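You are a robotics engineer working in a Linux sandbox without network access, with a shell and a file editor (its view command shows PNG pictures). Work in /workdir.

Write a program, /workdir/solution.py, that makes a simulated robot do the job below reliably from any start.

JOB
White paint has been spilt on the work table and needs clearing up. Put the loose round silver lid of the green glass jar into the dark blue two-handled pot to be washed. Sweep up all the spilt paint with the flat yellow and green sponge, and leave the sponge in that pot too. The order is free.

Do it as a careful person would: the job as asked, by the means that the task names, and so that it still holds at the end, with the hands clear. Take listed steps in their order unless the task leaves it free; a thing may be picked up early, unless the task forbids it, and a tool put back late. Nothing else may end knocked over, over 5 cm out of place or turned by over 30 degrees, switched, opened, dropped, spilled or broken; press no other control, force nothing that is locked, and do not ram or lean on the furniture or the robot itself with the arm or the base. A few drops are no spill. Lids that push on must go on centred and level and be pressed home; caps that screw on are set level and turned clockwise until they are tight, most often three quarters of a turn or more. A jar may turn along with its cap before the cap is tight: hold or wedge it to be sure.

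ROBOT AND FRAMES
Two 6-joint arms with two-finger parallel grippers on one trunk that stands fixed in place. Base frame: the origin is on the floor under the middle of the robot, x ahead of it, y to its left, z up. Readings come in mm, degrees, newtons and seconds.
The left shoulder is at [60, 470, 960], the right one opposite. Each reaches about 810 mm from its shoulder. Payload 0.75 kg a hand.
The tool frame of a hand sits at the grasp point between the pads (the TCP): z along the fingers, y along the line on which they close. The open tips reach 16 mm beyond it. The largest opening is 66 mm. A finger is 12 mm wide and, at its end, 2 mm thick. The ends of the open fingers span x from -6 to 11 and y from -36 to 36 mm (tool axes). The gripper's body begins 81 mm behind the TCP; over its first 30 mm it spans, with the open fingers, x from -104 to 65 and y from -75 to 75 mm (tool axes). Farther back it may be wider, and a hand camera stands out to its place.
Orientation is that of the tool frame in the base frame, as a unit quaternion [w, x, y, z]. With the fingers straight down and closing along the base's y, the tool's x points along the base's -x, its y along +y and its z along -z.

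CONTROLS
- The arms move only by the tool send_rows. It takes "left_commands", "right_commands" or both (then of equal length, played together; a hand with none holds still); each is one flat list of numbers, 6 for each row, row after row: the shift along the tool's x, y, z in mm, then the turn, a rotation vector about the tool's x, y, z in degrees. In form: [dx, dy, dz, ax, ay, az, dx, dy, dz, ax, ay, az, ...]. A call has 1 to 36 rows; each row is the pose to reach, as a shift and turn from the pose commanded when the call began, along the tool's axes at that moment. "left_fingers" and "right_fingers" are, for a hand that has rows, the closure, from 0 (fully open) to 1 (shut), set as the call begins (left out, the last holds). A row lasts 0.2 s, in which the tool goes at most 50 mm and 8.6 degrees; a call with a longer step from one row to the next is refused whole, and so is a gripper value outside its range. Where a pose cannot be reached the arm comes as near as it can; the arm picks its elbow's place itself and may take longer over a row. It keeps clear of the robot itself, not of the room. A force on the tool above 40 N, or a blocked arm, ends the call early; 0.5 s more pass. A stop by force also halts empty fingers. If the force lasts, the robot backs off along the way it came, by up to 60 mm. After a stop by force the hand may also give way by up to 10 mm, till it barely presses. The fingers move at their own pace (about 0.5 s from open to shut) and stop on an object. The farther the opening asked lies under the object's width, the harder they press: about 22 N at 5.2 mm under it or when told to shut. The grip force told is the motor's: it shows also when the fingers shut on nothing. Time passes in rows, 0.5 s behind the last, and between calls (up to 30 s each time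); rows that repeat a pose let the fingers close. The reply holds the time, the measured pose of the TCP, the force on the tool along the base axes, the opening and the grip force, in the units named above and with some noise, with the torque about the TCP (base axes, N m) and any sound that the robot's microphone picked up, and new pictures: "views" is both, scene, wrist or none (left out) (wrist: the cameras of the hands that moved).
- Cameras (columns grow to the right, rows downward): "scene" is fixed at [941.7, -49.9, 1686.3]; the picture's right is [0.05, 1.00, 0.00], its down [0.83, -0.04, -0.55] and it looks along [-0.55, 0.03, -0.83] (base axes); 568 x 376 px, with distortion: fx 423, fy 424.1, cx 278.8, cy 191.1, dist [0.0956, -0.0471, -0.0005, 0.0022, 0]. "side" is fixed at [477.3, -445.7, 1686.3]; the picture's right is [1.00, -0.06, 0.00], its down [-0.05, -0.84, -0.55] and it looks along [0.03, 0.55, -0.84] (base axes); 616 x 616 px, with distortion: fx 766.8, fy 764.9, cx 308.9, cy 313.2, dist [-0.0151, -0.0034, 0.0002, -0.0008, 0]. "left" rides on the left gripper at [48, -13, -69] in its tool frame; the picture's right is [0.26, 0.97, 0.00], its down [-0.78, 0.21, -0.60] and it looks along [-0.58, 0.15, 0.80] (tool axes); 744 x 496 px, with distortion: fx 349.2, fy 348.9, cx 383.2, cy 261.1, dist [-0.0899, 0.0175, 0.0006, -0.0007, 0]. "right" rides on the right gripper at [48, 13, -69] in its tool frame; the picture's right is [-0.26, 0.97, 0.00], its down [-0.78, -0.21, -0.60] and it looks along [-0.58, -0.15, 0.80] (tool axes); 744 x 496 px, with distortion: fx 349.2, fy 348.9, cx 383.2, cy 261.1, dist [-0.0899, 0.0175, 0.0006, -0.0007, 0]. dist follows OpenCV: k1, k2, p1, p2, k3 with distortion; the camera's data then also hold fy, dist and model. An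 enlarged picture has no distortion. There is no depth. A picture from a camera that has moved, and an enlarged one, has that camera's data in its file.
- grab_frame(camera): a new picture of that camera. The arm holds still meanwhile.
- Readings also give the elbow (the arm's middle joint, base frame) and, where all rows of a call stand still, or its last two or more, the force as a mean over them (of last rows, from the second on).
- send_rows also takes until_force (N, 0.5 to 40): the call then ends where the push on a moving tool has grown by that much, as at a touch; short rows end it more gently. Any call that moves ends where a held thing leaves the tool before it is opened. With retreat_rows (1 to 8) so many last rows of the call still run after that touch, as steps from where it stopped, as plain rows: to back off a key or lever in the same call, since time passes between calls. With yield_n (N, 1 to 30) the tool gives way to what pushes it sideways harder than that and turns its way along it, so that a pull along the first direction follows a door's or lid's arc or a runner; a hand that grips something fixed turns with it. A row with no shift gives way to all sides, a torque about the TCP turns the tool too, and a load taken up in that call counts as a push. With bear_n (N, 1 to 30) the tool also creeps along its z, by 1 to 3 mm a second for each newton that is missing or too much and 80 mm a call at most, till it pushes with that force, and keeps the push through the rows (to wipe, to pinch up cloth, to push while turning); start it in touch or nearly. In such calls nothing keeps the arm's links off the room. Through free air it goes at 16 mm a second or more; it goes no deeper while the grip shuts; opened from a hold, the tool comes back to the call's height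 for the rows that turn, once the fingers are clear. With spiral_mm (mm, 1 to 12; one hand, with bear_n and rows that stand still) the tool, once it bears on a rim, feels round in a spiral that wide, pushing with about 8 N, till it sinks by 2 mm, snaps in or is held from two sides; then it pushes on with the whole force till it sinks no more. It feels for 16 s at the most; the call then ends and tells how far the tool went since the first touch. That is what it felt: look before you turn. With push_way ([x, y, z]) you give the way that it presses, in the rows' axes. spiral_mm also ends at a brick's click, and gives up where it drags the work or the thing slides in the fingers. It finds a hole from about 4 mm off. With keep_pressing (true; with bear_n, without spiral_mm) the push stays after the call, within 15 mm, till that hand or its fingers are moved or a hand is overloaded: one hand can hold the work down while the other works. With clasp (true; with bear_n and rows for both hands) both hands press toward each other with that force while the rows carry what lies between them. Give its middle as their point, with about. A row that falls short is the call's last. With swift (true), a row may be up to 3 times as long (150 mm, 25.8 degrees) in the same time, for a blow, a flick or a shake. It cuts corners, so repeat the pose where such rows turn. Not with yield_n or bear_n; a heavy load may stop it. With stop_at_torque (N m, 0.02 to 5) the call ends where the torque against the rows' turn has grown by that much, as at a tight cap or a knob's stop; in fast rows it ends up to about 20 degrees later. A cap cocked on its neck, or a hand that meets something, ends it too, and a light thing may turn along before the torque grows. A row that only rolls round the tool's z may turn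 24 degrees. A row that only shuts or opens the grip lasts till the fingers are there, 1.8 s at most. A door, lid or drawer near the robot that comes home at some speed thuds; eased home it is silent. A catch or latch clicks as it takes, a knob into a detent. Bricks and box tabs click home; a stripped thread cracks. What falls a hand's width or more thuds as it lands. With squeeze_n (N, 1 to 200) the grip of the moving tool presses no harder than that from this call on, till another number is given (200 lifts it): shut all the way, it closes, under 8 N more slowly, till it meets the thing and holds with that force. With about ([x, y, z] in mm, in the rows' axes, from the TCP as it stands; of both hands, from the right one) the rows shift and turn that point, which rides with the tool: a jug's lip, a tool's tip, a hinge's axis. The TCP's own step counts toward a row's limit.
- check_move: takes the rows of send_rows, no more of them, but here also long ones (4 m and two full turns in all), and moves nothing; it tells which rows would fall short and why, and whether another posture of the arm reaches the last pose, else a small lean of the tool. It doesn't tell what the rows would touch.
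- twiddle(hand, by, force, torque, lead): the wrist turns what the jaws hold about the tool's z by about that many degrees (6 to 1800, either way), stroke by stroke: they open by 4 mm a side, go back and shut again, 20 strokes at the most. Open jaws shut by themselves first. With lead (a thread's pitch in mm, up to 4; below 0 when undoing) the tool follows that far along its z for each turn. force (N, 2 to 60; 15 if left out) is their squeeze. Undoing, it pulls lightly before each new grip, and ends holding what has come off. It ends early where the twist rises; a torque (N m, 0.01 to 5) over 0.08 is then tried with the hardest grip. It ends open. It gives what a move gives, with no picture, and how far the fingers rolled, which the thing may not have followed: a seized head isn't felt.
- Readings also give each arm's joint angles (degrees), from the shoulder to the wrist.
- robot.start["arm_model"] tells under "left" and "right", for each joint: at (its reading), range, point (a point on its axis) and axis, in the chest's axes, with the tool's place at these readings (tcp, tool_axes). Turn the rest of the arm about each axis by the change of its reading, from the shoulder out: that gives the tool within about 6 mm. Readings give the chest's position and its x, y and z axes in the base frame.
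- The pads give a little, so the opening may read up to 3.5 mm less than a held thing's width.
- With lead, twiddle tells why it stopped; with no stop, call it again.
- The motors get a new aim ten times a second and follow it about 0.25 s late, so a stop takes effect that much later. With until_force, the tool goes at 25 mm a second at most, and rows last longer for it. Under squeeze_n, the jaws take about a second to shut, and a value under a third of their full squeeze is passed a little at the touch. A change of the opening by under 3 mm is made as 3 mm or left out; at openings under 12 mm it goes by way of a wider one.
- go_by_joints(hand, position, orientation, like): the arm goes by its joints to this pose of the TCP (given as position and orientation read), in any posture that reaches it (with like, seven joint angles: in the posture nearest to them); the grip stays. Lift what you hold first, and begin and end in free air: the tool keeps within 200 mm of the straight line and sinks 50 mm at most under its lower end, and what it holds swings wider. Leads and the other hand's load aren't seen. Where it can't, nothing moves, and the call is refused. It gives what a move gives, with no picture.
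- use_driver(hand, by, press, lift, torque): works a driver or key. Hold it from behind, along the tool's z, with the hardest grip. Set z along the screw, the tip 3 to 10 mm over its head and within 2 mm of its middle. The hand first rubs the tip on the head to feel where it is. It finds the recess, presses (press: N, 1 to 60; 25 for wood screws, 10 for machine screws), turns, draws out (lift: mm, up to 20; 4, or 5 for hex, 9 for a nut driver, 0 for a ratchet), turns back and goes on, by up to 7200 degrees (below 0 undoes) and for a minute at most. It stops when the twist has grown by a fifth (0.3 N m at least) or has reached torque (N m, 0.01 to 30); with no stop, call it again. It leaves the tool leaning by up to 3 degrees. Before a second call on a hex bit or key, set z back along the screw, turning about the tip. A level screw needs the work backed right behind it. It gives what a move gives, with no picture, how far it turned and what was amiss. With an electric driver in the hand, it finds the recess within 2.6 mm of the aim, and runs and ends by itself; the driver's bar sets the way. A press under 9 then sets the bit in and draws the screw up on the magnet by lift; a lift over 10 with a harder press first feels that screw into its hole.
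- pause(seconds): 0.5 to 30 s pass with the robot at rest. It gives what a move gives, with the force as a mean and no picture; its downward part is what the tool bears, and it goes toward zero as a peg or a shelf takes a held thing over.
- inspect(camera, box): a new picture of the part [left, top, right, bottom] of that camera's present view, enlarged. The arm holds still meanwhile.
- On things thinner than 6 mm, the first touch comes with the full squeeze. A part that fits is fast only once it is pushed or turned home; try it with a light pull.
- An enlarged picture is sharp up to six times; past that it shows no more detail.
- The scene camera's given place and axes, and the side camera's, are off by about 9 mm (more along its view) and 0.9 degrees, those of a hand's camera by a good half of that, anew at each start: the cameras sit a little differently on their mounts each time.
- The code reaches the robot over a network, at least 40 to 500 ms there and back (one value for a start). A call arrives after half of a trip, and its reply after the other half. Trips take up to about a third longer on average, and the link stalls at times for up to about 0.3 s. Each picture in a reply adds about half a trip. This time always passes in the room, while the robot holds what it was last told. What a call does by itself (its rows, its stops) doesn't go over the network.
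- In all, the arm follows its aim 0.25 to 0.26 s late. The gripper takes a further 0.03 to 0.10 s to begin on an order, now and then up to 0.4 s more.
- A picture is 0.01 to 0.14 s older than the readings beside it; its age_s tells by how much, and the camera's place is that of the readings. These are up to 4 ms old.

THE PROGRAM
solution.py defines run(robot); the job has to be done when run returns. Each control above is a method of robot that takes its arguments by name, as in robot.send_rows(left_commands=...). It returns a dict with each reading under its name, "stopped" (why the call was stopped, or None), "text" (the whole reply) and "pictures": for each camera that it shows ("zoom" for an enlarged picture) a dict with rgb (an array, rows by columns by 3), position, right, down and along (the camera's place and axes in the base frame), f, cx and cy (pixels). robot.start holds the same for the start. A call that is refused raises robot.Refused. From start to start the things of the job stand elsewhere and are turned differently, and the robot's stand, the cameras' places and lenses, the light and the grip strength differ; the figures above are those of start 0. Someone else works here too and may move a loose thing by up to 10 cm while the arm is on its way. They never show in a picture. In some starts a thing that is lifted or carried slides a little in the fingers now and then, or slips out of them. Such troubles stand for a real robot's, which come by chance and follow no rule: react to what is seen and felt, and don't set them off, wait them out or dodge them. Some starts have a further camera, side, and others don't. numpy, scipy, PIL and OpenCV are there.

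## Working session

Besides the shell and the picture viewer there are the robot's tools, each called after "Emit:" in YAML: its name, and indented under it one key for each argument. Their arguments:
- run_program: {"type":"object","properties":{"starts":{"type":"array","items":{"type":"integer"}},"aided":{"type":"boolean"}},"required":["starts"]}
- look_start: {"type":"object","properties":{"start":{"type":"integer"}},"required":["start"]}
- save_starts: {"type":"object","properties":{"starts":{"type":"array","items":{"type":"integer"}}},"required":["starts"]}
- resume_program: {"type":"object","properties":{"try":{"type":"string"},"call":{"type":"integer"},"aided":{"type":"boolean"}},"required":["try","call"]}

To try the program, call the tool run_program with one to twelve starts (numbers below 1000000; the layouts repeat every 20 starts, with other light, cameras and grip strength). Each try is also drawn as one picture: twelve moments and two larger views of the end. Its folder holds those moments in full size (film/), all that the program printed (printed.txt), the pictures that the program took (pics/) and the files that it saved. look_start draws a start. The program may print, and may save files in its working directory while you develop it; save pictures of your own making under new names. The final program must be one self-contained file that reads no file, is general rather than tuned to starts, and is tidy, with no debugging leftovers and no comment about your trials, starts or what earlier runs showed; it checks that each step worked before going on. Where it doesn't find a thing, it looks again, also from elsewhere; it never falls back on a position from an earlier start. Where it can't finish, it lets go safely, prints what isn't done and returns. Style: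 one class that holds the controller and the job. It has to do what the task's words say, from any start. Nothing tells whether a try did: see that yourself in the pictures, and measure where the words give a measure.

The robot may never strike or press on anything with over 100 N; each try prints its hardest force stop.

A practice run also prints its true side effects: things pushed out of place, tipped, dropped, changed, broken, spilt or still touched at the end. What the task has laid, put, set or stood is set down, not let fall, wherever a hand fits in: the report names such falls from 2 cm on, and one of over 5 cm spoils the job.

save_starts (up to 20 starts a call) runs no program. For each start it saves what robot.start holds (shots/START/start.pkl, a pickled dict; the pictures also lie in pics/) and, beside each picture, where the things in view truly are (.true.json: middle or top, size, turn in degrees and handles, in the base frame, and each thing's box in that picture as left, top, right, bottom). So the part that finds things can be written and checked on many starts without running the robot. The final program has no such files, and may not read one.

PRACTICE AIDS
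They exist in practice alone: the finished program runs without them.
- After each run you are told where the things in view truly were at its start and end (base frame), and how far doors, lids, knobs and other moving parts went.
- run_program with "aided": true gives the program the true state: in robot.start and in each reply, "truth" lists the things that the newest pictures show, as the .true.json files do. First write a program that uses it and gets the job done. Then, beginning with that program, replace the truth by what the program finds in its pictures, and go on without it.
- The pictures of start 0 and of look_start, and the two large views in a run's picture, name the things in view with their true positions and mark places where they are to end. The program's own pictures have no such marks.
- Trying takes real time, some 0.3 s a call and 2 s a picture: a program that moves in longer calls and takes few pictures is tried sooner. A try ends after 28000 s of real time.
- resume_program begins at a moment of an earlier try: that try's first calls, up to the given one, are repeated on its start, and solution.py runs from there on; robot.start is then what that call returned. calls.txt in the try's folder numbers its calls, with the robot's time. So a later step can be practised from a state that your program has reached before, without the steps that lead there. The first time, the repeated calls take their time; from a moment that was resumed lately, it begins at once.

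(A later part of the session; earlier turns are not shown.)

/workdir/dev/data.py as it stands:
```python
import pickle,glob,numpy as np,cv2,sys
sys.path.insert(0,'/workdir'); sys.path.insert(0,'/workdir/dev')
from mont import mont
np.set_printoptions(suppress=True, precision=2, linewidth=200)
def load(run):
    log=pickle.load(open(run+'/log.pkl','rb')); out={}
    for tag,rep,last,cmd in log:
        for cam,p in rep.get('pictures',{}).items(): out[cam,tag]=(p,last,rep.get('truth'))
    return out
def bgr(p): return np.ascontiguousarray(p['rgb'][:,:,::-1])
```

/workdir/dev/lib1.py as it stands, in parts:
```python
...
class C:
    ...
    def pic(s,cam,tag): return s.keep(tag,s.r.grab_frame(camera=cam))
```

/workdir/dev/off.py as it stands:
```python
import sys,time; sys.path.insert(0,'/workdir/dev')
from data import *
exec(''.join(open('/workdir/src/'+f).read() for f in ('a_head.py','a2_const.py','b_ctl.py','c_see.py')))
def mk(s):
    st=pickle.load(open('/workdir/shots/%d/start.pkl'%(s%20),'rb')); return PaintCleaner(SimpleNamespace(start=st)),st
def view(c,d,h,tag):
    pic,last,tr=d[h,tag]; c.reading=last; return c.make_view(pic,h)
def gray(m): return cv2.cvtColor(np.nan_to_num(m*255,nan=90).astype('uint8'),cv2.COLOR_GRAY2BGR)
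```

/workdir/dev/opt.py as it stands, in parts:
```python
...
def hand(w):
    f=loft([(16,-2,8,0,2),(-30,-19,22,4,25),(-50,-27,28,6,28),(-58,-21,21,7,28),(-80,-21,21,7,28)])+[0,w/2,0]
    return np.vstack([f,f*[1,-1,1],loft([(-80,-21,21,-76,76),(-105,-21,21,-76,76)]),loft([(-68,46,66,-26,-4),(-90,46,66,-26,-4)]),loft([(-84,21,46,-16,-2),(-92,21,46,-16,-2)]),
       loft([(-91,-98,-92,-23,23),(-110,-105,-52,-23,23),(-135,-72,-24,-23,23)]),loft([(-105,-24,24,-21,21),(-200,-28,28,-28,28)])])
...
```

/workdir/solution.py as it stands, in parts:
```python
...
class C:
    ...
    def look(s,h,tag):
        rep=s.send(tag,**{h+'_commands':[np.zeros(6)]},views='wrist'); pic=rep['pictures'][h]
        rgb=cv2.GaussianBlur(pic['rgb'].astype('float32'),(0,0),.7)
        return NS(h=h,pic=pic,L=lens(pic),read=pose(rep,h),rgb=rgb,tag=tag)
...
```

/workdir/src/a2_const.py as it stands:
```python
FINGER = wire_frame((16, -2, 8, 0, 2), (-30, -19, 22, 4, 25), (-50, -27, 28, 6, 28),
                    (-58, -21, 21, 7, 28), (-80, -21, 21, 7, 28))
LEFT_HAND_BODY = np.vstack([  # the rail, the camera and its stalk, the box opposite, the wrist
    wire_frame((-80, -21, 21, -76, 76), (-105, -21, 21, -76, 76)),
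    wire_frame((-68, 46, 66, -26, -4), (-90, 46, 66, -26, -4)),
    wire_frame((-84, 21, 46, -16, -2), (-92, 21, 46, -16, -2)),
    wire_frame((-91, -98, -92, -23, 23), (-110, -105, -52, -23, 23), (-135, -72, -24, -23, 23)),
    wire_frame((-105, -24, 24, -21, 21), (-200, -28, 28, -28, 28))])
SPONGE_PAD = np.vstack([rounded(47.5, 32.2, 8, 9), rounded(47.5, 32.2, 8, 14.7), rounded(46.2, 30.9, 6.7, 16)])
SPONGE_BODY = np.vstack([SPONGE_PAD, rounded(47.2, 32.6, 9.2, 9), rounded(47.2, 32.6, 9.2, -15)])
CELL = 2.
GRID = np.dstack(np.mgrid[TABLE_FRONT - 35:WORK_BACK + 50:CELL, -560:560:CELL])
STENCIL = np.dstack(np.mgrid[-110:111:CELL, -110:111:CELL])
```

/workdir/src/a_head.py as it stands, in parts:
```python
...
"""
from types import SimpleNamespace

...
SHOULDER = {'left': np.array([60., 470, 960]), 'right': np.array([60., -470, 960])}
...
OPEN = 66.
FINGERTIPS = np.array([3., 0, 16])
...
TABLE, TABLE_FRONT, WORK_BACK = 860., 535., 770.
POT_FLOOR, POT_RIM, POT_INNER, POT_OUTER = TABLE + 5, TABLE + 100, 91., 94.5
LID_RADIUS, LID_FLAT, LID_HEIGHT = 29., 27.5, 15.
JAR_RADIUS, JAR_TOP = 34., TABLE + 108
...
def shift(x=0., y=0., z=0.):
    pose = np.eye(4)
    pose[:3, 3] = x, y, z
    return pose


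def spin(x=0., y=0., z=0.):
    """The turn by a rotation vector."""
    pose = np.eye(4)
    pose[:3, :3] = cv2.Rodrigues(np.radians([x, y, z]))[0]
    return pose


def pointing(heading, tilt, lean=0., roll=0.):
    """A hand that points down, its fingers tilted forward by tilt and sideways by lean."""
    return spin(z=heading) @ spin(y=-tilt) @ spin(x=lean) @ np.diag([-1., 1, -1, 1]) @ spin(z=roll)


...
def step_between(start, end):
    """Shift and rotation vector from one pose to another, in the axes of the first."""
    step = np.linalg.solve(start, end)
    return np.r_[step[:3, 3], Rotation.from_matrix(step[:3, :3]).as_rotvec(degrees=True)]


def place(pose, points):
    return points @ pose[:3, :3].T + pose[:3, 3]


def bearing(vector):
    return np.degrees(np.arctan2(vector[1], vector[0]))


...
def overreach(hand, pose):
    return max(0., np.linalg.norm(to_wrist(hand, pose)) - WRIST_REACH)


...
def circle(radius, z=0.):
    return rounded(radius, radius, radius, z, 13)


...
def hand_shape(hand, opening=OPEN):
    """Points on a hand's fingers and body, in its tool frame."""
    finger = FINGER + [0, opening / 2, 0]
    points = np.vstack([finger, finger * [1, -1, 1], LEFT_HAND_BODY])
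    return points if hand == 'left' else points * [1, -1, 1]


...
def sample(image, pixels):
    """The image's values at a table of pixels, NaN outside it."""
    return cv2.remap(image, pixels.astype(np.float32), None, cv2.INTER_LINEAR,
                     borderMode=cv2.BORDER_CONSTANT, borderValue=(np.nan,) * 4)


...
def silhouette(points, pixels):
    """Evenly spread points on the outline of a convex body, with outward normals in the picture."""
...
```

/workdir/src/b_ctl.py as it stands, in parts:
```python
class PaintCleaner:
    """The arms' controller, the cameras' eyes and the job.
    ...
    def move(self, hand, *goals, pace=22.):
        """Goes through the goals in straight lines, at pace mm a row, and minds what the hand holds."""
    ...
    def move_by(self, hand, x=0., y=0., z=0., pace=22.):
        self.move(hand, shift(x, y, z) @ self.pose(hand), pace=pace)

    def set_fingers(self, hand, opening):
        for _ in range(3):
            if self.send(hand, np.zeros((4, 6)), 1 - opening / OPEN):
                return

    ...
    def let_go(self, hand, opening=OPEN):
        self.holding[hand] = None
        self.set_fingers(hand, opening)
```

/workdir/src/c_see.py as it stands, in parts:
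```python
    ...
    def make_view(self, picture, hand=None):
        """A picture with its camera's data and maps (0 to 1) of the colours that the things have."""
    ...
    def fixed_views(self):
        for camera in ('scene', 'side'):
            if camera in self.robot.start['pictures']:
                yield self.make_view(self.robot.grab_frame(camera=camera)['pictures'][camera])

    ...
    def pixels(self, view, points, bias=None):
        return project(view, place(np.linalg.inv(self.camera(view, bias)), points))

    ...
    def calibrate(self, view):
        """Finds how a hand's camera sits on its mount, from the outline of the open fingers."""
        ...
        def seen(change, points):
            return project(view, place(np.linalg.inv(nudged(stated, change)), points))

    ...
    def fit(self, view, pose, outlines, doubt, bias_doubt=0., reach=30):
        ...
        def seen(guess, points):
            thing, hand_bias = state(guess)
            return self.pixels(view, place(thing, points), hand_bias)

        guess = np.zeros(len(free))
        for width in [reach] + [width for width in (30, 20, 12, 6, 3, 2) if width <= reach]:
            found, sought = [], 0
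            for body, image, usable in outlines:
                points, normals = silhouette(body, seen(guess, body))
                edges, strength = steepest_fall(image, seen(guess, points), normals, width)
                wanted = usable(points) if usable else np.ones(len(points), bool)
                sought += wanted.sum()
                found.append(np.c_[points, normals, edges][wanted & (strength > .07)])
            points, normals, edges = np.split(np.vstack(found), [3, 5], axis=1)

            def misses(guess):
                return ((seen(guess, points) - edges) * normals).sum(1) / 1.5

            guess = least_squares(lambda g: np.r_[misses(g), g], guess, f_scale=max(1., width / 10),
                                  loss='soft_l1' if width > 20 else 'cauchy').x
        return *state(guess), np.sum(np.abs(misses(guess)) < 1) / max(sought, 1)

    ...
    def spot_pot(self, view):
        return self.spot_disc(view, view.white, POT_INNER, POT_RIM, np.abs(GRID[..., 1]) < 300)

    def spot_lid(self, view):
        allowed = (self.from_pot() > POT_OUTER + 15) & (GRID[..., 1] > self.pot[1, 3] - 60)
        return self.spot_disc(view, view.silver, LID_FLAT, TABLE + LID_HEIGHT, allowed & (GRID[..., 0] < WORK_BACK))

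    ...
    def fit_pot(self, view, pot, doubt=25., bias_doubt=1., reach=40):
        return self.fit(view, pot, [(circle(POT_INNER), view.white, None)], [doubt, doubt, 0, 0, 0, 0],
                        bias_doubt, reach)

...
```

View /workdir/view/a.png

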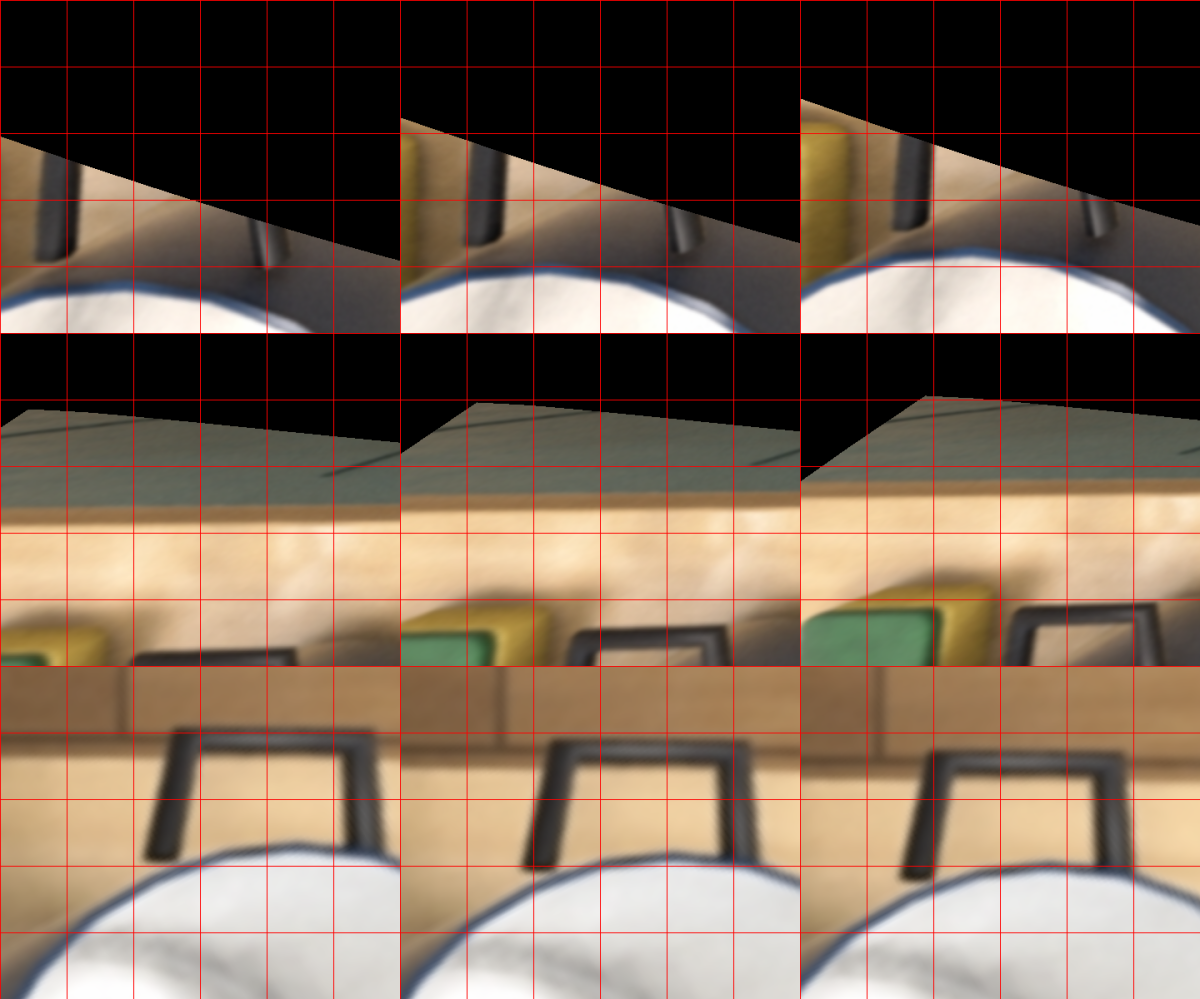

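```bash
cd /workdir; python3 - <<'E'
s=open('src/c_see.py').read()
s=s.replace('''                wanted = usable(points) if usable else np.ones(len(points), bool)
                sought += wanted.sum()
''','''                wanted = usable(points) if usable else np.ones(len(points), bool)
                in_sight = np.isfinite(sample(image, seen(guess, points)[None])[0])
                sought += max(np.sum(wanted & in_sight), .4 * wanted.sum())
''')
s=s.replace('''    def spot_lid(''','''    def turned_to_handles(self, view, pot):
        """The pot's pose with its x axis along its handles, which show as thin dark bars."""
        bars = np.array([[[side * reach, across, HANDLE_HEIGHT - POT_RIM] for side in (1, -1)
                          for across in np.linspace(-26, 26, 12)] for reach in HANDLE_REACH - 4 + np.r_[-9, 0, 9]])
        poses = [shift(*pot[:3, 3]) @ spin(z=heading) for heading in range(-90, 90, 2)]
        inner, bar, outer = np.log(np.stack([sample(view.blue, self.pixels(view, place(pose, bars)))
                                             for pose in poses], 1))
        return poses[np.argmax(np.nan_to_num(np.maximum(np.minimum(inner, outer) - bar, 0)).sum(1))]

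    def spot_lid(''')
open('src/c_see.py','w').write(s)
s=open('src/a_head.py').read()
s=s.replace("LID_RADIUS, LID_FLAT","HANDLE_REACH, HANDLE_HALF_WIDTH, HANDLE_HEIGHT = 136., 34., TABLE + 88\nLID_RADIUS, LID_FLAT",1)
open('src/a_head.py','w').write(s)
E
cat > /tmp/v.py <<'E'
exec(open('/workdir/dev/off.py').read())
import json
for s in range(20):
    c,st=mk(s); out=[]
    for cam in ('scene','side'):
        T=json.load(open('shots/%d/pics/000_scene.true.json'%s)); T=T if isinstance(T,list) else T.get('things',T)
        pot=[t for t in T if 'pot' in t['name']][0]
        t=time.time(); v=c.make_view(st['pictures'][cam]); p=c.spot_pot(v); p,_,q=c.fit_pot(v,p,reach=6,bias_doubt=0); p=c.turned_to_handles(v,p)
        out+=[np.round(p[:2,3]-pot['centre'][:2]),round(q,2),round((bearing(p[:,0])-pot['yaw']+90)%180-90)]
    print(s,*out)
for s in (0,3,7,9,13,14,16,17):
    c,st=mk(s); d=load('runs/004_start%d'%s); T={t['name']:t for t in d['left','pot2'][2]}
    c.pot=shift(*T['enamel dye pot']['centre'][:2],960)
    c.calibrate(view(c,d,'left','survey')); c.calibrate(view(c,d,'left','far'))
    for tag in ('pot','pot2'):
        v=view(c,d,'left',tag); pot,b,q=c.fit_pot(v,c.pot@shift(15,-15),bias_doubt=2); c.bias['left']=b; print('   ',tag,np.round(np.r_[pot[:2,3]-c.pot[:2,3],b[2:5]],1),round(q,2),round((bearing(c.turned_to_handles(v,pot)[:,0])-T['enamel dye pot']['yaw']+90)%180-90),end='')
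    print()
E
python3 /tmp/v.py
```

```text
0 [ 3. 21.] 0.47 -2 [-1. -4.] 0.41 0
1 [4. 9.] 0.49 2 [ -1. -10.] 0.44 2
2 [-14.   4.] 0.48 3 [5. 4.] 0.47 11
3 [-6. -0.] 0.38 68 [ 1. -3.] 0.52 0
4 [-23. -19.] 0.45 -54 [1. 6.] 0.45 -2
5 [15. -9.] 0.66 -88 [2. 5.] 0.42 -14
6 [ 1. 14.] 0.44 0 [5. 4.] 0.44 4
7 [ 7. -4.] 0.36 -78 [-15.  26.] 0.55 0
8 [12.  4.] 0.67 -66 [3. 1.] 0.42 0
9 [ 4. -9.] 0.39 -4 [-9.  6.] 0.47 2
10 [38. -6.] 0.4 10 [-1. -2.] 0.38 -2
11 [14.  7.] 0.37 -2 [4. 4.] 0.39 0
12 [ -4. -11.] 0.39 0 [-11.  14.] 0.52 -2
13 [ -8. -15.] 0.44 -8 [-3.  0.] 0.42 2
14 [10.  7.] 0.4 -4 [ 14. -12.] 0.4 0
15 [24. -6.] 0.52 -56 [7. 5.] 0.47 2
16 [-5.  1.] 0.43 4 [15.  1.] 0.38 -6
17 [-12.  -8.] 0.37 66 [-1. -6.] 0.4 2
18 [1. 0.] 0.45 -8 [ -4. -13.] 0.47 2
19 [ 14. -11.] 0.36 -1 [4. 8.] 0.46 -7
    pot [-2.4 10.5 -2.8  1.6 -2.3] 0.86 30    pot2 [-0.5  8.1 -1.5  2.1 -2.7] 0.79 62
    pot [-4.8  3.4 -5.7  0.8  1. ] 0.9 -86    pot2 [-2.9  0.9 -3.1  1.   0.5] 0.84 -8
    pot [-5.8  4.1 -3.3 -1.6  0.3] 0.94 34    pot2 [-4.2  1.9 -1.9 -1.7 -0. ] 0.92 -2
    pot [-10.6  -4.3  -5.   -1.4   3.2] 0.9 -22    pot2 [-5.7 -3.6 -3.7 -1.4  2.6] 0.81 2
    pot [-6.3  0.7 -2.9 -2.6  2.1] 0.9 24    pot2 [-3.7 -0.7 -1.  -2.6  1.9] 0.97 -6
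    pot [-5.1  2.8 -3.4 -2.2  1.5] 0.92 -86    pot2 [-3.   0.6 -0.7 -1.8  0.9] 0.89 62
    pot [-3.7  6.3 -2.5 -0.2 -0. ] 0.9 20    pot2 [-1.4  3.9 -0.6  0.1 -0.5] 0.91 64
    pot [-7.8  1.  -3.4 -2.2  1.4] 0.84 24    pot2 [-4.7  0.1 -1.2 -2.1  1. ] 0.97 -10
```

```bash
cd /workdir; cat > src/d_plan.py <<'E'
    # ---- Planning

    def clearance(self, points):
        """How far points stay from the pot with its handles, and from the jar; below 0 inside them."""
        x, y, z = place(np.linalg.inv(self.pot), points).T
        bodies = [(np.hypot(x, y) - POT_OUTER, z),
                  (np.abs(x) - HANDLE_REACH, np.abs(y) - HANDLE_HALF_WIDTH - np.abs(x) / 8,
                   np.abs(points[:, 2] - HANDLE_HEIGHT) - 5)]
        if self.jar is not None:
            bodies.append((np.linalg.norm(points[:, :2] - self.jar, axis=1) - JAR_RADIUS - 10,
                           points[:, 2] - JAR_TOP))
        return min((np.linalg.norm(np.maximum(excess, 0), axis=0) + np.minimum(np.max(excess, 0), 0)).min()
                   for excess in bodies)

    def awkwardness(self, hand, poses, room=12.):
        """How many mm these poses lack in reach, and in room round the open hand."""
        shape = hand_shape(hand)
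        points = np.vstack([place(pose, shape) for pose in poses])
        body = points[np.tile(shape[:, 2] < -20, len(poses))]
        return (3 * max(overreach(hand, pose) for pose in poses) + max(0, room - self.clearance(points))
                + max(0, TABLE + room - body[:, 2].min()))

    def vantage(self, hand, target, distance):
        """A pose from which the hand's camera has the target in the clear part of its picture."""
        heading = bearing(target - SHOULDER[hand])
        poses = [shift(*target) @ pointing(heading, slant) @ shift(z=-distance) @ spin(y=16)
                 @ shift(*-self.mount[hand][:3, 3]) for slant in range(24, 76, 2)]
        return min(poses, key=lambda pose: self.awkwardness(hand, [pose], 25.))

    def travel(self, hand, goal):
        """Goes to a pose in free air, over the pot and the jar where they are in the way."""
        start = self.pose(hand)
        shape = hand_shape(hand)
        if self.holding[hand]:
            shape = np.vstack([shape, FINGERTIPS + circle(55.), FINGERTIPS + circle(45., 70.)])
        step = step_between(start, goal)
        line = [start @ shift(*part[:3]) @ spin(*part[3:]) for part in np.linspace(0, step, 12)]
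        gaps = [self.clearance(place(pose, shape)) for pose in line]
        if min(gaps) >= min(15, gaps[0] - 1, gaps[-1] - 1):
            return self.move(hand, goal)
        height = JAR_TOP + 20 - min(place(pose, shape)[:, 2].min() - pose[2, 3] for pose in line)
        return self.move(hand, *[shift(z=max(0, height - pose[2, 3])) @ pose for pose in (start, goal)], goal)

    # ---- Finding

    def look_at(self, hand, target, distance):
        self.travel(hand, self.vantage(hand, np.array(target), distance))
        view = self.look(hand)
        if len(self.finger_pictures[hand]) < 3 and self.reading[hand + '_grip_width'] > OPEN - 1:
            self.calibrate(view)
            view = self.make_view(self.reading['pictures'][hand], hand)
        return view

    def sightings(self, hand, spot, targets):
        """Rough places of a thing, looked for from one viewpoint after another."""
        views = chain((self.look_at(hand, target, 300.) for target in targets), self.fixed_views())
        return (rough for rough in map(spot, views) if rough is not None)

    def settle_on(self, view, spot, fit, **doubts):
        """A thing's exact pose in a view, or None. A good fit also corrects the hand's bias."""
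        rough = spot(view)
        if rough is None:
            return None
        pose, bias, share = fit(view, rough, **doubts)
        if share < .6:
            return None
        self.bias[view.hand] = bias
        return pose

    def find_pot(self, hand):
        guesses = chain([self.pot] * (self.pot is not None), map(self.spot_pot, self.fixed_views()))
        for rough in (guess for guess in guesses if guess is not None):
            self.pot = rough
            for distance in (230., 280.):
                pot = self.settle_on(self.look_at(hand, rough[:3, 3], distance), self.spot_pot, self.fit_pot,
                                     bias_doubt=2.)
                if pot is not None:
                    self.pot = pot
                    return
        raise RuntimeError('the pot is not to be seen')

    def beside_pot(self, side):
        """Places to look at on one side of the pot (1 for left, -1 for right)."""
        return [(x, self.pot[1, 3] + side * away, TABLE) for x, away in ((620, 190), (640, 290), (690, 170))]

E
cat > src/f_lid.py <<'E'
    # ---- The lid

    def pick_lid(self, hand):
        for rough in self.sightings(hand, self.spot_lid, self.beside_pot(1)):
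            lid = self.settle_on(self.look_at(hand, rough[:3, 3], 190.), self.spot_lid, self.fit_lid)
            if lid is not None:
                break
        else:
            raise RuntimeError('the lid is not to be seen')
        heading = bearing(lid[:3, 3] - SHOULDER[hand])

        def grasp(turn, tilt, back=0.):
            return (lid @ shift(z=back / 2 - LID_HEIGHT / 2) @ pointing(heading + turn, tilt)
                    @ shift(-3, 0, -12.5 - back))

        way = min(product(range(-60, 61, 10), range(5, 46, 5)), key=lambda way: (
            self.awkwardness(hand, [grasp(*way, back) for back in (0, 35)])
            + abs(way[0]) / 30 + abs(way[1] - self.PICK) / 10))
        self.travel(hand, grasp(*way, 35))
        lid = self.settle_on(self.look(hand), self.spot_lid, self.fit_lid, bias_doubt=.7)
        if lid is None or np.linalg.norm(step_between(self.pose(hand), grasp(*way, 35))[:3]) > 15:
            raise RuntimeError('the lid is not where it was')
        self.move(hand, grasp(*way, 20), grasp(*way), pace=8.)
        if abs(self.pose(hand)[2, 3] - grasp(*way)[2, 3]) > 2:
            self.move(hand, grasp(*way), pace=4.)
        held = np.linalg.solve(self.pose(hand), lid)
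        self.set_fingers(hand, 0.)
        if abs(self.reading[hand + '_grip_width'] - 2 * LID_RADIUS) > 6:
            raise RuntimeError('the fingers missed the lid')
        self.holding[hand] = 'lid'
        self.move_by(hand, z=30, pace=10.)
        return shift(y=-held[1, 3]) @ held

E
sed -i 's/^from types import SimpleNamespace/from itertools import chain, product\nfrom types import SimpleNamespace/' src/a_head.py
cat > dev/dbg.py <<'E'

# ======== dev harness
import pickle as _pk, time as _tm
np.set_printoptions(suppress=True, precision=1, linewidth=220)
_T=open('dbg.txt','w'); _LOG=[]; _N=[0]
def say(*a): print(*a,file=_T,flush=True)
def _wrap(name):
    def deco(f):
        orig=getattr(PaintCleaner,name); setattr(PaintCleaner,name,lambda s,*a,**k: f(orig,s,*a,**k))
    return deco
def _desc(T): return np.r_[T[:3,3],Rotation.from_matrix(T[:3,:3]).as_rotvec(degrees=True)]
def _hd(T): return np.r_[T[:3,3],Rotation.from_matrix(T[:3,:3]@np.diag([-1,1,-1.])).as_euler('ZYX',degrees=True)*[1,-1,1]]
@_wrap('move')
def _(o,s,h,*g,**k):
    try: return o(s,h,*g,**k)
    finally:
        p=s.pose(h); r=s.reading
        say('%5.0f'%r['time'],h[0],'to',_hd(g[-1]).round(),'e',p[:3,3]-g[-1][:3,3],'%.1f'%np.linalg.norm(step_between(p,g[-1])[3:]),'Fz',r[h+'_wrist_force'][2],'w',r[h+'_grip_width'],r[h+'_finger_force'])
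@_wrap('send')
def _(o,s,h,rows,closure=None,**k):
    try: return o(s,h,rows,closure,**k)
    finally:
        r=s.reading; extra=[l[:110] for l in r['text'].split('\n') if not l.startswith(('left_','right_','chest','time','truth')) and 'allow a turn' not in l and 'picture' not in l and len(l)<400 and l.strip()]
        if closure is not None or extra: say('%5.0f'%r['time'],h[0],'send',closure if closure is None else round(66*(1-closure)),'w',r[h+'_grip_width'],r[h+'_finger_force'],*extra[:2])
@_wrap('make_view')
def _(o,s,pic,hand=None):
    v=o(s,pic,hand)
    if not _LOG or _LOG[-1]['pic'] is not pic:
        _LOG.append(dict(pic=pic,hand=hand,reading={k:x for k,x in s.reading.items() if k!='pictures'}))
    _LOG[-1].update(bias={h:b.copy() for h,b in s.bias.items()},mount=dict(s.mount),pot=s.pot,holding=dict(s.holding))
    v.n=len(_LOG)-1; v.img=np.ascontiguousarray(pic['rgb'][:,:,::-1]); cv2.imwrite('v%02d.jpg'%v.n,v.img); return v
@_wrap('fit')
def _(o,s,v,pose,outl,*a,**k):
    P,b,q=o(s,v,pose,outl,*a,**k); say('      fit v%02d'%v.n,_desc(P),'d',P[:3,3]-pose[:3,3],'bias',b[2:5],'q %.2f'%q)
    for body,_,us in outl:
        pts,_=silhouette(body,s.pixels(v,place(P,body),b))
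        if us: pts=pts[us(pts)]
        for x in s.pixels(v,place(P,pts),b): cv2.circle(v.img,tuple(np.round(x).astype(int).tolist()),1,(0,0,255),-1)
    cv2.imwrite('v%02d.jpg'%v.n,v.img); return P,b,q
@_wrap('best_match')
def _(o,s,*a,**k):
    r=o(s,*a,**k); say('      match',r[0],r[1],'%.2f'%r[2]); return r
_run=run
def run(robot):
    try: _run(robot)
    finally: _pk.dump(_LOG,open('log.pkl','wb'))
E
cat > dev/x1.py <<'E'
def run(robot):
    c=PaintCleaner(robot); h='left'
    k=int(robot.start['pictures']['scene']['f'])%4
    c.PICK,z=[(10,945),(30,945),(10,975),(30,960)][k]
    c.find_pot(h); held=c.pick_lid(h); c.find_pot(h)
    az=bearing(c.pot[:3,3]-SHOULDER[h])
    for t in range(30,60):
        G=shift(*c.pot[:2,3],z)@spin(z=az)@shift(-15)@pointing(0,t)
        if overreach(h,G)==0: break
    c.travel(h,shift(z=1010-z)@G); c.look(h); c.move(h,G,pace=8.)
    L=c.pose(h)@held; print('pick',c.PICK,'tilt',t,'lid centre z',place(L,np.array([0,0,-7.5]))[2].round(),'lowest',place(L,circle(29,-15))[:,2].min().round())
    c.let_go(h); c.look(h); c.move_by(h,z=70)
E
cat > mk.sh <<'E'
#!/bin/bash
# mk.sh extra-files... : builds solution.py
cd /workdir; cat src/a_head.py src/a2_const.py src/[b-z]_*.py "$@" > solution.py; python3 -m py_compile solution.py
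E
chmod +x mk.sh; ./mk.sh dev/x1.py dev/dbg.py
```

```text
(no output)
```

Emit:
run_program:
  starts: [0,5,7,9,14,17]

```text
start 0: the program crashed; ended at 49 s after 26 calls; force stops 0; side effects: jar/cap is still touched; picture: runs/013_start0/film.png
truly, at the start (base frame, mm): jar lid middle [590.0, 180.0, 867.0], turned 90.0 degrees; enamel dye pot middle [611.0, 17.0, 910.0], turned 174.0 degrees; sponge middle [600.0, -140.0, 876.0]
truly, at the end (base frame, mm): jar lid middle [516.0, 106.0, 1114.0], turned 80.0 degrees; enamel dye pot middle [611.0, 17.0, 910.0], turned 174.0 degrees; sponge middle [600.0, -140.0, 876.0]; pigment jar middle [714.0, 214.0, 914.0], turned 19.0 degrees; plywood hang tag middle [800.0, 179.0, 862.0], turned -101.0 degrees; badge blank middle [810.0, -70.0, 863.0], turned -90.0 degrees; plywood hang tag middle [850.0, 209.0, 862.0], turned -79.0 degrees
Traceback (most recent call last):
  File "solution.py", line 690, in run
    try: _run(robot)
         ~~~~^^^^^^^
  File "solution.py", line 638, in run
    c.find_pot(h); held=c.pick_lid(h); c.find_pot(h)
                                       ~~~~~~~~~~^^^
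  File "solution.py", line 595, in find_pot
    raise RuntimeError('the pot is not to be seen')
RuntimeError: the pot is not to be seen

start 5: the program ran to its end; ended at 49 s after 20 calls; force stops 0; side effects: jar lid was let fall 4 cm into its place; picture: runs/013_start5/film.png
truly, at the start (base frame, mm): jar lid middle [590.0, 230.0, 867.0], turned 90.0 degrees; enamel dye pot middle [655.0, 70.0, 910.0], turned -180.0 degrees; sponge middle [600.0, -90.0, 876.0]
truly, at the end (base frame, mm): jar lid middle [735.0, 57.0, 892.0], turned 74.0 degrees; enamel dye pot middle [669.0, 74.0, 910.0], turned 175.0 degrees; sponge middle [600.0, -90.0, 876.0]; badge blank middle [810.0, -20.0, 863.0], turned -90.0 degrees; plywood hang tag middle [800.0, 229.0, 862.0], turned -101.0 degrees; badge blank middle [840.0, -95.0, 863.0], turned -90.0 degrees; pattern weight middle [950.0, 60.0, 880.0], turned -144.0 degrees; plywood hang tag middle [850.0, 259.0, 862.0], turned -79.0 degrees; badge blank middle [810.0, -170.0, 863.0], turned -90.0 degrees; plywood hang tag middle [900.0, 289.0, 862.0], turned -75.0 degrees; pattern weight middle [1025.0, 80.0, 880.0], turned 2.0 degrees; hole punch lever middle [1030.0, 230.0, 1133.0], turned to -0.0 degrees (shut 0.0, open 43.0); badge press ram middle [1048.0, -100.0, 972.0], slid to -0.0 (shut 0.0, open 42.0); coat button middle [800.0, -285.0, 862.0], turned 142.0 degrees; coat button middle [835.0, -285.0, 862.0], turned -48.0 degrees; badge press lever middle [1040.0, -100.0, 1172.0], turned to -0.0 degrees (shut 0.0, open 40.0)
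truly, parts that move: hole punch ram slides from 0 (shut) to 42 (open) mm: -0 at the start, -0 to -0 on the way, -0 at the end; badge press ram slides from 0 (shut) to 42 (open) mm: -0 at the start, -0 to -0 on the way, -0 at the end; hole punch lever turns from 0 (shut) to 43 (open) degrees: -0 at the start, -0 to -0 on the way, -0 at the end; badge press lever turns from 0 (shut) to 40 (open) degrees: -0 at the start, -0 to -0 on the way, -0 at the end
pick 30 tilt 59 lid centre z 936.0 lowest 916.0

start 7: the program crashed; ended at 30 s after 13 calls; force stops 1, the hardest at 40 N; side effects: jar/cap is still touched; picture: runs/013_start7/film.png
truly, at the start (base frame, mm): jar lid middle [590.0, 230.0, 867.0], turned 90.0 degrees; enamel dye pot middle [682.0, 67.0, 910.0], turned -178.0 degrees; sponge middle [600.0, -90.0, 876.0]
truly, at the end (base frame, mm): jar lid middle [594.0, 138.0, 1076.0], turned 78.0 degrees; enamel dye pot middle [682.0, 67.0, 910.0], turned -178.0 degrees; sponge middle [600.0, -90.0, 876.0]; plywood hang tag middle [800.0, 229.0, 862.0], turned -101.0 degrees; pigment jar middle [693.0, 395.0, 914.0], turned 125.0 degrees; badge blank middle [810.0, -20.0, 863.0], turned -90.0 degrees; plywood hang tag middle [850.0, 259.0, 862.0], turned -79.0 degrees; badge blank middle [840.0, -95.0, 863.0], turned -90.0 degrees; plywood hang tag middle [900.0, 289.0, 862.0], turned -75.0 degrees; pattern weight middle [950.0, 60.0, 880.0], turned -144.0 degrees; badge blank middle [810.0, -170.0, 863.0], turned -90.0 degrees
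truly, parts that move: hole punch lever turns from 0 (shut) to 43 (open) degrees: -0 at the start, -0 to -0 on the way, -0 at the end; hole punch ram slides from 0 (shut) to 42 (open) mm: -0 at the start, -0 to -0 on the way, -0 at the end
Traceback (most recent call last):
  File "solution.py", line 690, in run
    try: _run(robot)
         ~~~~^^^^^^^
  File "solution.py", line 638, in run
    c.find_pot(h); held=c.pick_lid(h); c.find_pot(h)
                                       ~~~~~~~~~~^^^
  File "solution.py", line 590, in find_pot
    pot = self.settle_on(self.look_at(hand, rough[:3, 3], distance), self.spot_pot, self.fit_pot,
                         ~~~~~~~~~~~~^^^^^^^^^^^^^^^^^^^^^^^^^^^^^^
  File "solution.py", line 562, in look_at
    self.travel(hand, self.vantage(hand, np.array(target), distance))
    ~~~~~~~~~~~^^^^^^^^^^^^^^^^^^^^^^^^^^^^^^^^^^^^^^^^^^^^^^^^^^^^^^
  File "solution.py", line 557, in travel
    return self.move(hand, *[shift(z=max(0, height - pose[2, 3])) @ pose for pose in (start, goal)], goal)
           ~~~~~~~~~^^^^^^^^^^^^^^^^^^^^^^^^^^^^^^^^^^^^^^^^^^^^^^^^^^^^^^^^^^^^^^^^^^^^^^^^^^^^^^^^^^^^^^
  File "solution.py", line 654, in <lambda>
    orig=getattr(PaintCleaner,name); setattr(PaintCleaner,name,lambda s,*a,**k: f(orig,s,*a,**k))
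                                                                                ~^^^^^^^^^^^^^^^
  File "solution.py", line 660, in _
    try: return o(s,h,*g,**k)
                ~^^^^^^^^^^^^
  File "solution.py", line 297, in move
    complete = self.send(hand, rows + rows[-1:] * 2)
  File "solution.py", line 654, in <lambda>
    orig=getattr(PaintCleaner,name); setattr(PaintCleaner,name,lambda s,*a,**k: f(orig,s,*a,**k))
                                                                                ~^^^^^^^^^^^^^^^
  File "solution.py", line 666, in _
    try: return o(s,h,rows,closure,**k)
                ~^^^^^^^^^^^^^^^^^^^^^^
  File "solution.py", line 281, in send
    raise RuntimeError(stopped)
RuntimeError: stopped in row 18 (left hand): the force on the tool passed its limit at 40 N (the readings are from after the stop); the commanded pose is now the measured one

start 9: the program crashed; ended at 35 s after 18 calls; force stops 1, the hardest at 40 N; side effects: jar/cap is still touched; picture: runs/013_start9/film.png
truly, at the start (base frame, mm): jar lid middle [590.0, 230.0, 867.0], turned 90.0 degrees; enamel dye pot middle [655.0, 70.0, 910.0], turned -180.0 degrees; sponge middle [642.0, -82.0, 876.0]
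truly, at the end (base frame, mm): jar lid middle [641.0, 75.0, 942.0], turned 67.0 degrees; enamel dye pot middle [655.0, 70.0, 910.0], turned -180.0 degrees; sponge middle [642.0, -82.0, 876.0]; badge blank middle [810.0, -20.0, 863.0], turned -90.0 degrees; plywood hang tag middle [800.0, 229.0, 862.0], turned -101.0 degrees; badge blank middle [840.0, -95.0, 863.0], turned -90.0 degrees; pigment jar middle [717.0, 352.0, 914.0], turned -158.0 degrees; plywood hang tag middle [850.0, 259.0, 862.0], turned -79.0 degrees; badge blank middle [810.0, -170.0, 863.0], turned -90.0 degrees; pattern weight middle [950.0, 60.0, 880.0], turned -144.0 degrees; plywood hang tag middle [900.0, 289.0, 862.0], turned -75.0 degrees; pattern weight middle [1025.0, 80.0, 880.0], turned 2.0 degrees; coat button middle [800.0, -285.0, 862.0], turned 142.0 degrees; coat button middle [835.0, -285.0, 862.0], turned -48.0 degrees; coat button middle [800.0, -320.0, 862.0], turned 56.0 degrees
truly, parts that move: hole punch ram slides from 0 (shut) to 42 (open) mm: -0 at the start, -0 to -0 on the way, -0 at the end; hole punch lever turns from 0 (shut) to 43 (open) degrees: -0 at the start, -0 to -0 on the way, -0 at the end
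Traceback (most recent call last):
  File "solution.py", line 690, in run
    try: _run(robot)
         ~~~~^^^^^^^
  File "solution.py", line 643, in run
    c.travel(h,shift(z=1010-z)@G); c.look(h); c.move(h,G,pace=8.)
                                              ~~~~~~^^^^^^^^^^^^^
  File "solution.py", line 654, in <lambda>
    orig=getattr(PaintCleaner,name); setattr(PaintCleaner,name,lambda s,*a,**k: f(orig,s,*a,**k))
                                                                                ~^^^^^^^^^^^^^^^
  File "solution.py", line 660, in _
    try: return o(s,h,*g,**k)
                ~^^^^^^^^^^^^
  File "solution.py", line 297, in move
    complete = self.send(hand, rows + rows[-1:] * 2)
  File "solution.py", line 654, in <lambda>
    orig=getattr(PaintCleaner,name); setattr(PaintCleaner,name,lambda s,*a,**k: f(orig,s,*a,**k))
                                                                                ~^^^^^^^^^^^^^^^
  File "solution.py", line 666, in _
    try: return o(s,h,rows,closure,**k)
                ~^^^^^^^^^^^^^^^^^^^^^^
  File "solution.py", line 281, in send
    raise RuntimeError(stopped)
RuntimeError: stopped in row 9 (left hand): the force on the tool passed its limit at 40 N (the readings are from after the stop); the commanded pose is now the measured one

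start 14: the program crashed; ended at 46 s after 21 calls; force stops 0; side effects: dye pot is still touched; jar/cap was dropped, not set down; jar lid was let fall 11 cm into its place; picture: runs/013_start14/film.png
truly, at the start (base frame, mm): jar lid middle [590.0, 230.0, 867.0], turned 90.0 degrees; enamel dye pot middle [655.0, 70.0, 910.0], turned -180.0 degrees; sponge middle [573.0, -84.0, 876.0]
truly, at the end (base frame, mm): jar lid middle [709.0, 93.0, 871.0], turned 84.0 degrees; enamel dye pot middle [656.0, 70.0, 910.0], turned 180.0 degrees; sponge middle [573.0, -84.0, 876.0]; plywood hang tag middle [800.0, 229.0, 862.0], turned -101.0 degrees; badge blank middle [810.0, -20.0, 863.0], turned -90.0 degrees; plywood hang tag middle [850.0, 259.0, 862.0], turned -79.0 degrees; badge blank middle [840.0, -95.0, 863.0], turned -90.0 degrees; pattern weight middle [950.0, 60.0, 880.0], turned -144.0 degrees; plywood hang tag middle [900.0, 289.0, 862.0], turned -75.0 degrees; badge blank middle [810.0, -170.0, 863.0], turned -90.0 degrees; pattern weight middle [1025.0, 80.0, 880.0], turned 2.0 degrees; pigment jar middle [668.0, 469.0, 914.0], turned -108.0 degrees; hole punch ram middle [1038.0, 230.0, 989.0], slid to -0.0 (shut 0.0, open 42.0); hole punch lever middle [1030.0, 230.0, 1133.0], turned to -0.0 degrees (shut 0.0, open 43.0); embossing folder middle [840.0, 470.0, 862.0], turned 90.0 degrees; badge press ram middle [1048.0, -100.0, 972.0], slid to -0.0 (shut 0.0, open 42.0)
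truly, parts that move: hole punch ram slides from 0 (shut) to 42 (open) mm: -0 at the start, -0 to -0 on the way, -0 at the end; hole punch lever turns from 0 (shut) to 43 (open) degrees: -0 at the start, -0 to -0 on the way, -0 at the end; badge press ram slides from 0 (shut) to 42 (open) mm: -0 at the start, -0 to -0 on the way, -0 at the end
pick 10 tilt 47 lid centre z 998.0 lowest 974.0
Traceback (most recent call last):
  File "solution.py", line 690, in run
    try: _run(robot)
         ~~~~^^^^^^^
  File "solution.py", line 645, in run
    c.let_go(h); c.look(h); c.move_by(h,z=70)
                            ~~~~~~~~~^^^^^^^^
  File "solution.py", line 309, in move_by
    self.move(hand, shift(x, y, z) @ self.pose(hand), pace=pace)
    ~~~~~~~~~^^^^^^^^^^^^^^^^^^^^^^^^^^^^^^^^^^^^^^^^^^^^^^^^^^^
  File "solution.py", line 654, in <lambda>
    orig=getattr(PaintCleaner,name); setattr(PaintCleaner,name,lambda s,*a,**k: f(orig,s,*a,**k))
                                                                                ~^^^^^^^^^^^^^^^
  File "solution.py", line 660, in _
    try: return o(s,h,*g,**k)
                ~^^^^^^^^^^^^
  File "solution.py", line 297, in move
    complete = self.send(hand, rows + rows[-1:] * 2)
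  File "solution.py", line 654, in <lambda>
    orig=getattr(PaintCleaner,name); setattr(PaintCleaner,name,lambda s,*a,**k: f(orig,s,*a,**k))
                                                                                ~^^^^^^^^^^^^^^^
  File "solution.py", line 666, in _
    try: return o(s,h,rows,closure,**k)
                ~^^^^^^^^^^^^^^^^^^^^^^
  File "solution.py", line 278, in send
    self.reading = self.robot.send_rows(**options)
                   ~~~~~~~~~~~~~~~~~~~~^^^^^^^^^^^
Refused: row 1 steps farther than a row can; nothing moved

start 17: the program ran to its end; ended at 40 s after 20 calls; force stops 0; side effects: jar/cap was dropped, not set down; jar lid was let fall 7 cm into its place; picture: runs/013_start17/film.png
truly, at the start (base frame, mm): jar lid middle [590.0, 230.0, 867.0], turned 90.0 degrees; enamel dye pot middle [655.0, 70.0, 910.0], turned -180.0 degrees; sponge middle [600.0, -90.0, 876.0]
truly, at the end (base frame, mm): jar lid middle [642.0, 78.0, 871.0], turned 79.0 degrees; enamel dye pot middle [655.0, 70.0, 910.0], turned -180.0 degrees; sponge middle [600.0, -90.0, 876.0]; badge blank middle [810.0, -20.0, 863.0], turned -90.0 degrees; plywood hang tag middle [800.0, 229.0, 862.0], turned -101.0 degrees; pigment jar middle [616.0, 357.0, 914.0], turned -148.0 degrees; badge blank middle [840.0, -95.0, 863.0], turned -90.0 degrees; badge blank middle [810.0, -170.0, 863.0], turned -90.0 degrees; pattern weight middle [950.0, 60.0, 880.0], turned -144.0 degrees; plywood hang tag middle [900.0, 289.0, 862.0], turned -75.0 degrees; pattern weight middle [1025.0, 80.0, 880.0], turned 2.0 degrees; hole punch lever middle [1030.0, 230.0, 1133.0], turned to -0.0 degrees (shut 0.0, open 43.0); hole punch ram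 middle [1038.0, 230.0, 989.0], slid to -0.0 (shut 0.0, open 42.0); coat button middle [800.0, -285.0, 862.0], turned 142.0 degrees
truly, parts that move: hole punch ram slides from 0 (shut) to 42 (open) mm: -0 at the start, -0 to -0 on the way, -0 at the end; hole punch lever turns from 0 (shut) to 43 (open) degrees: -0 at the start, -0 to -0 on the way, -0 at the end; badge press ram slides from 0 (shut) to 42 (open) mm: -0 at the start, -0 to -0 on the way, -0 at the end
pick 30 tilt 38 lid centre z 954.0 lowest 943.0
```

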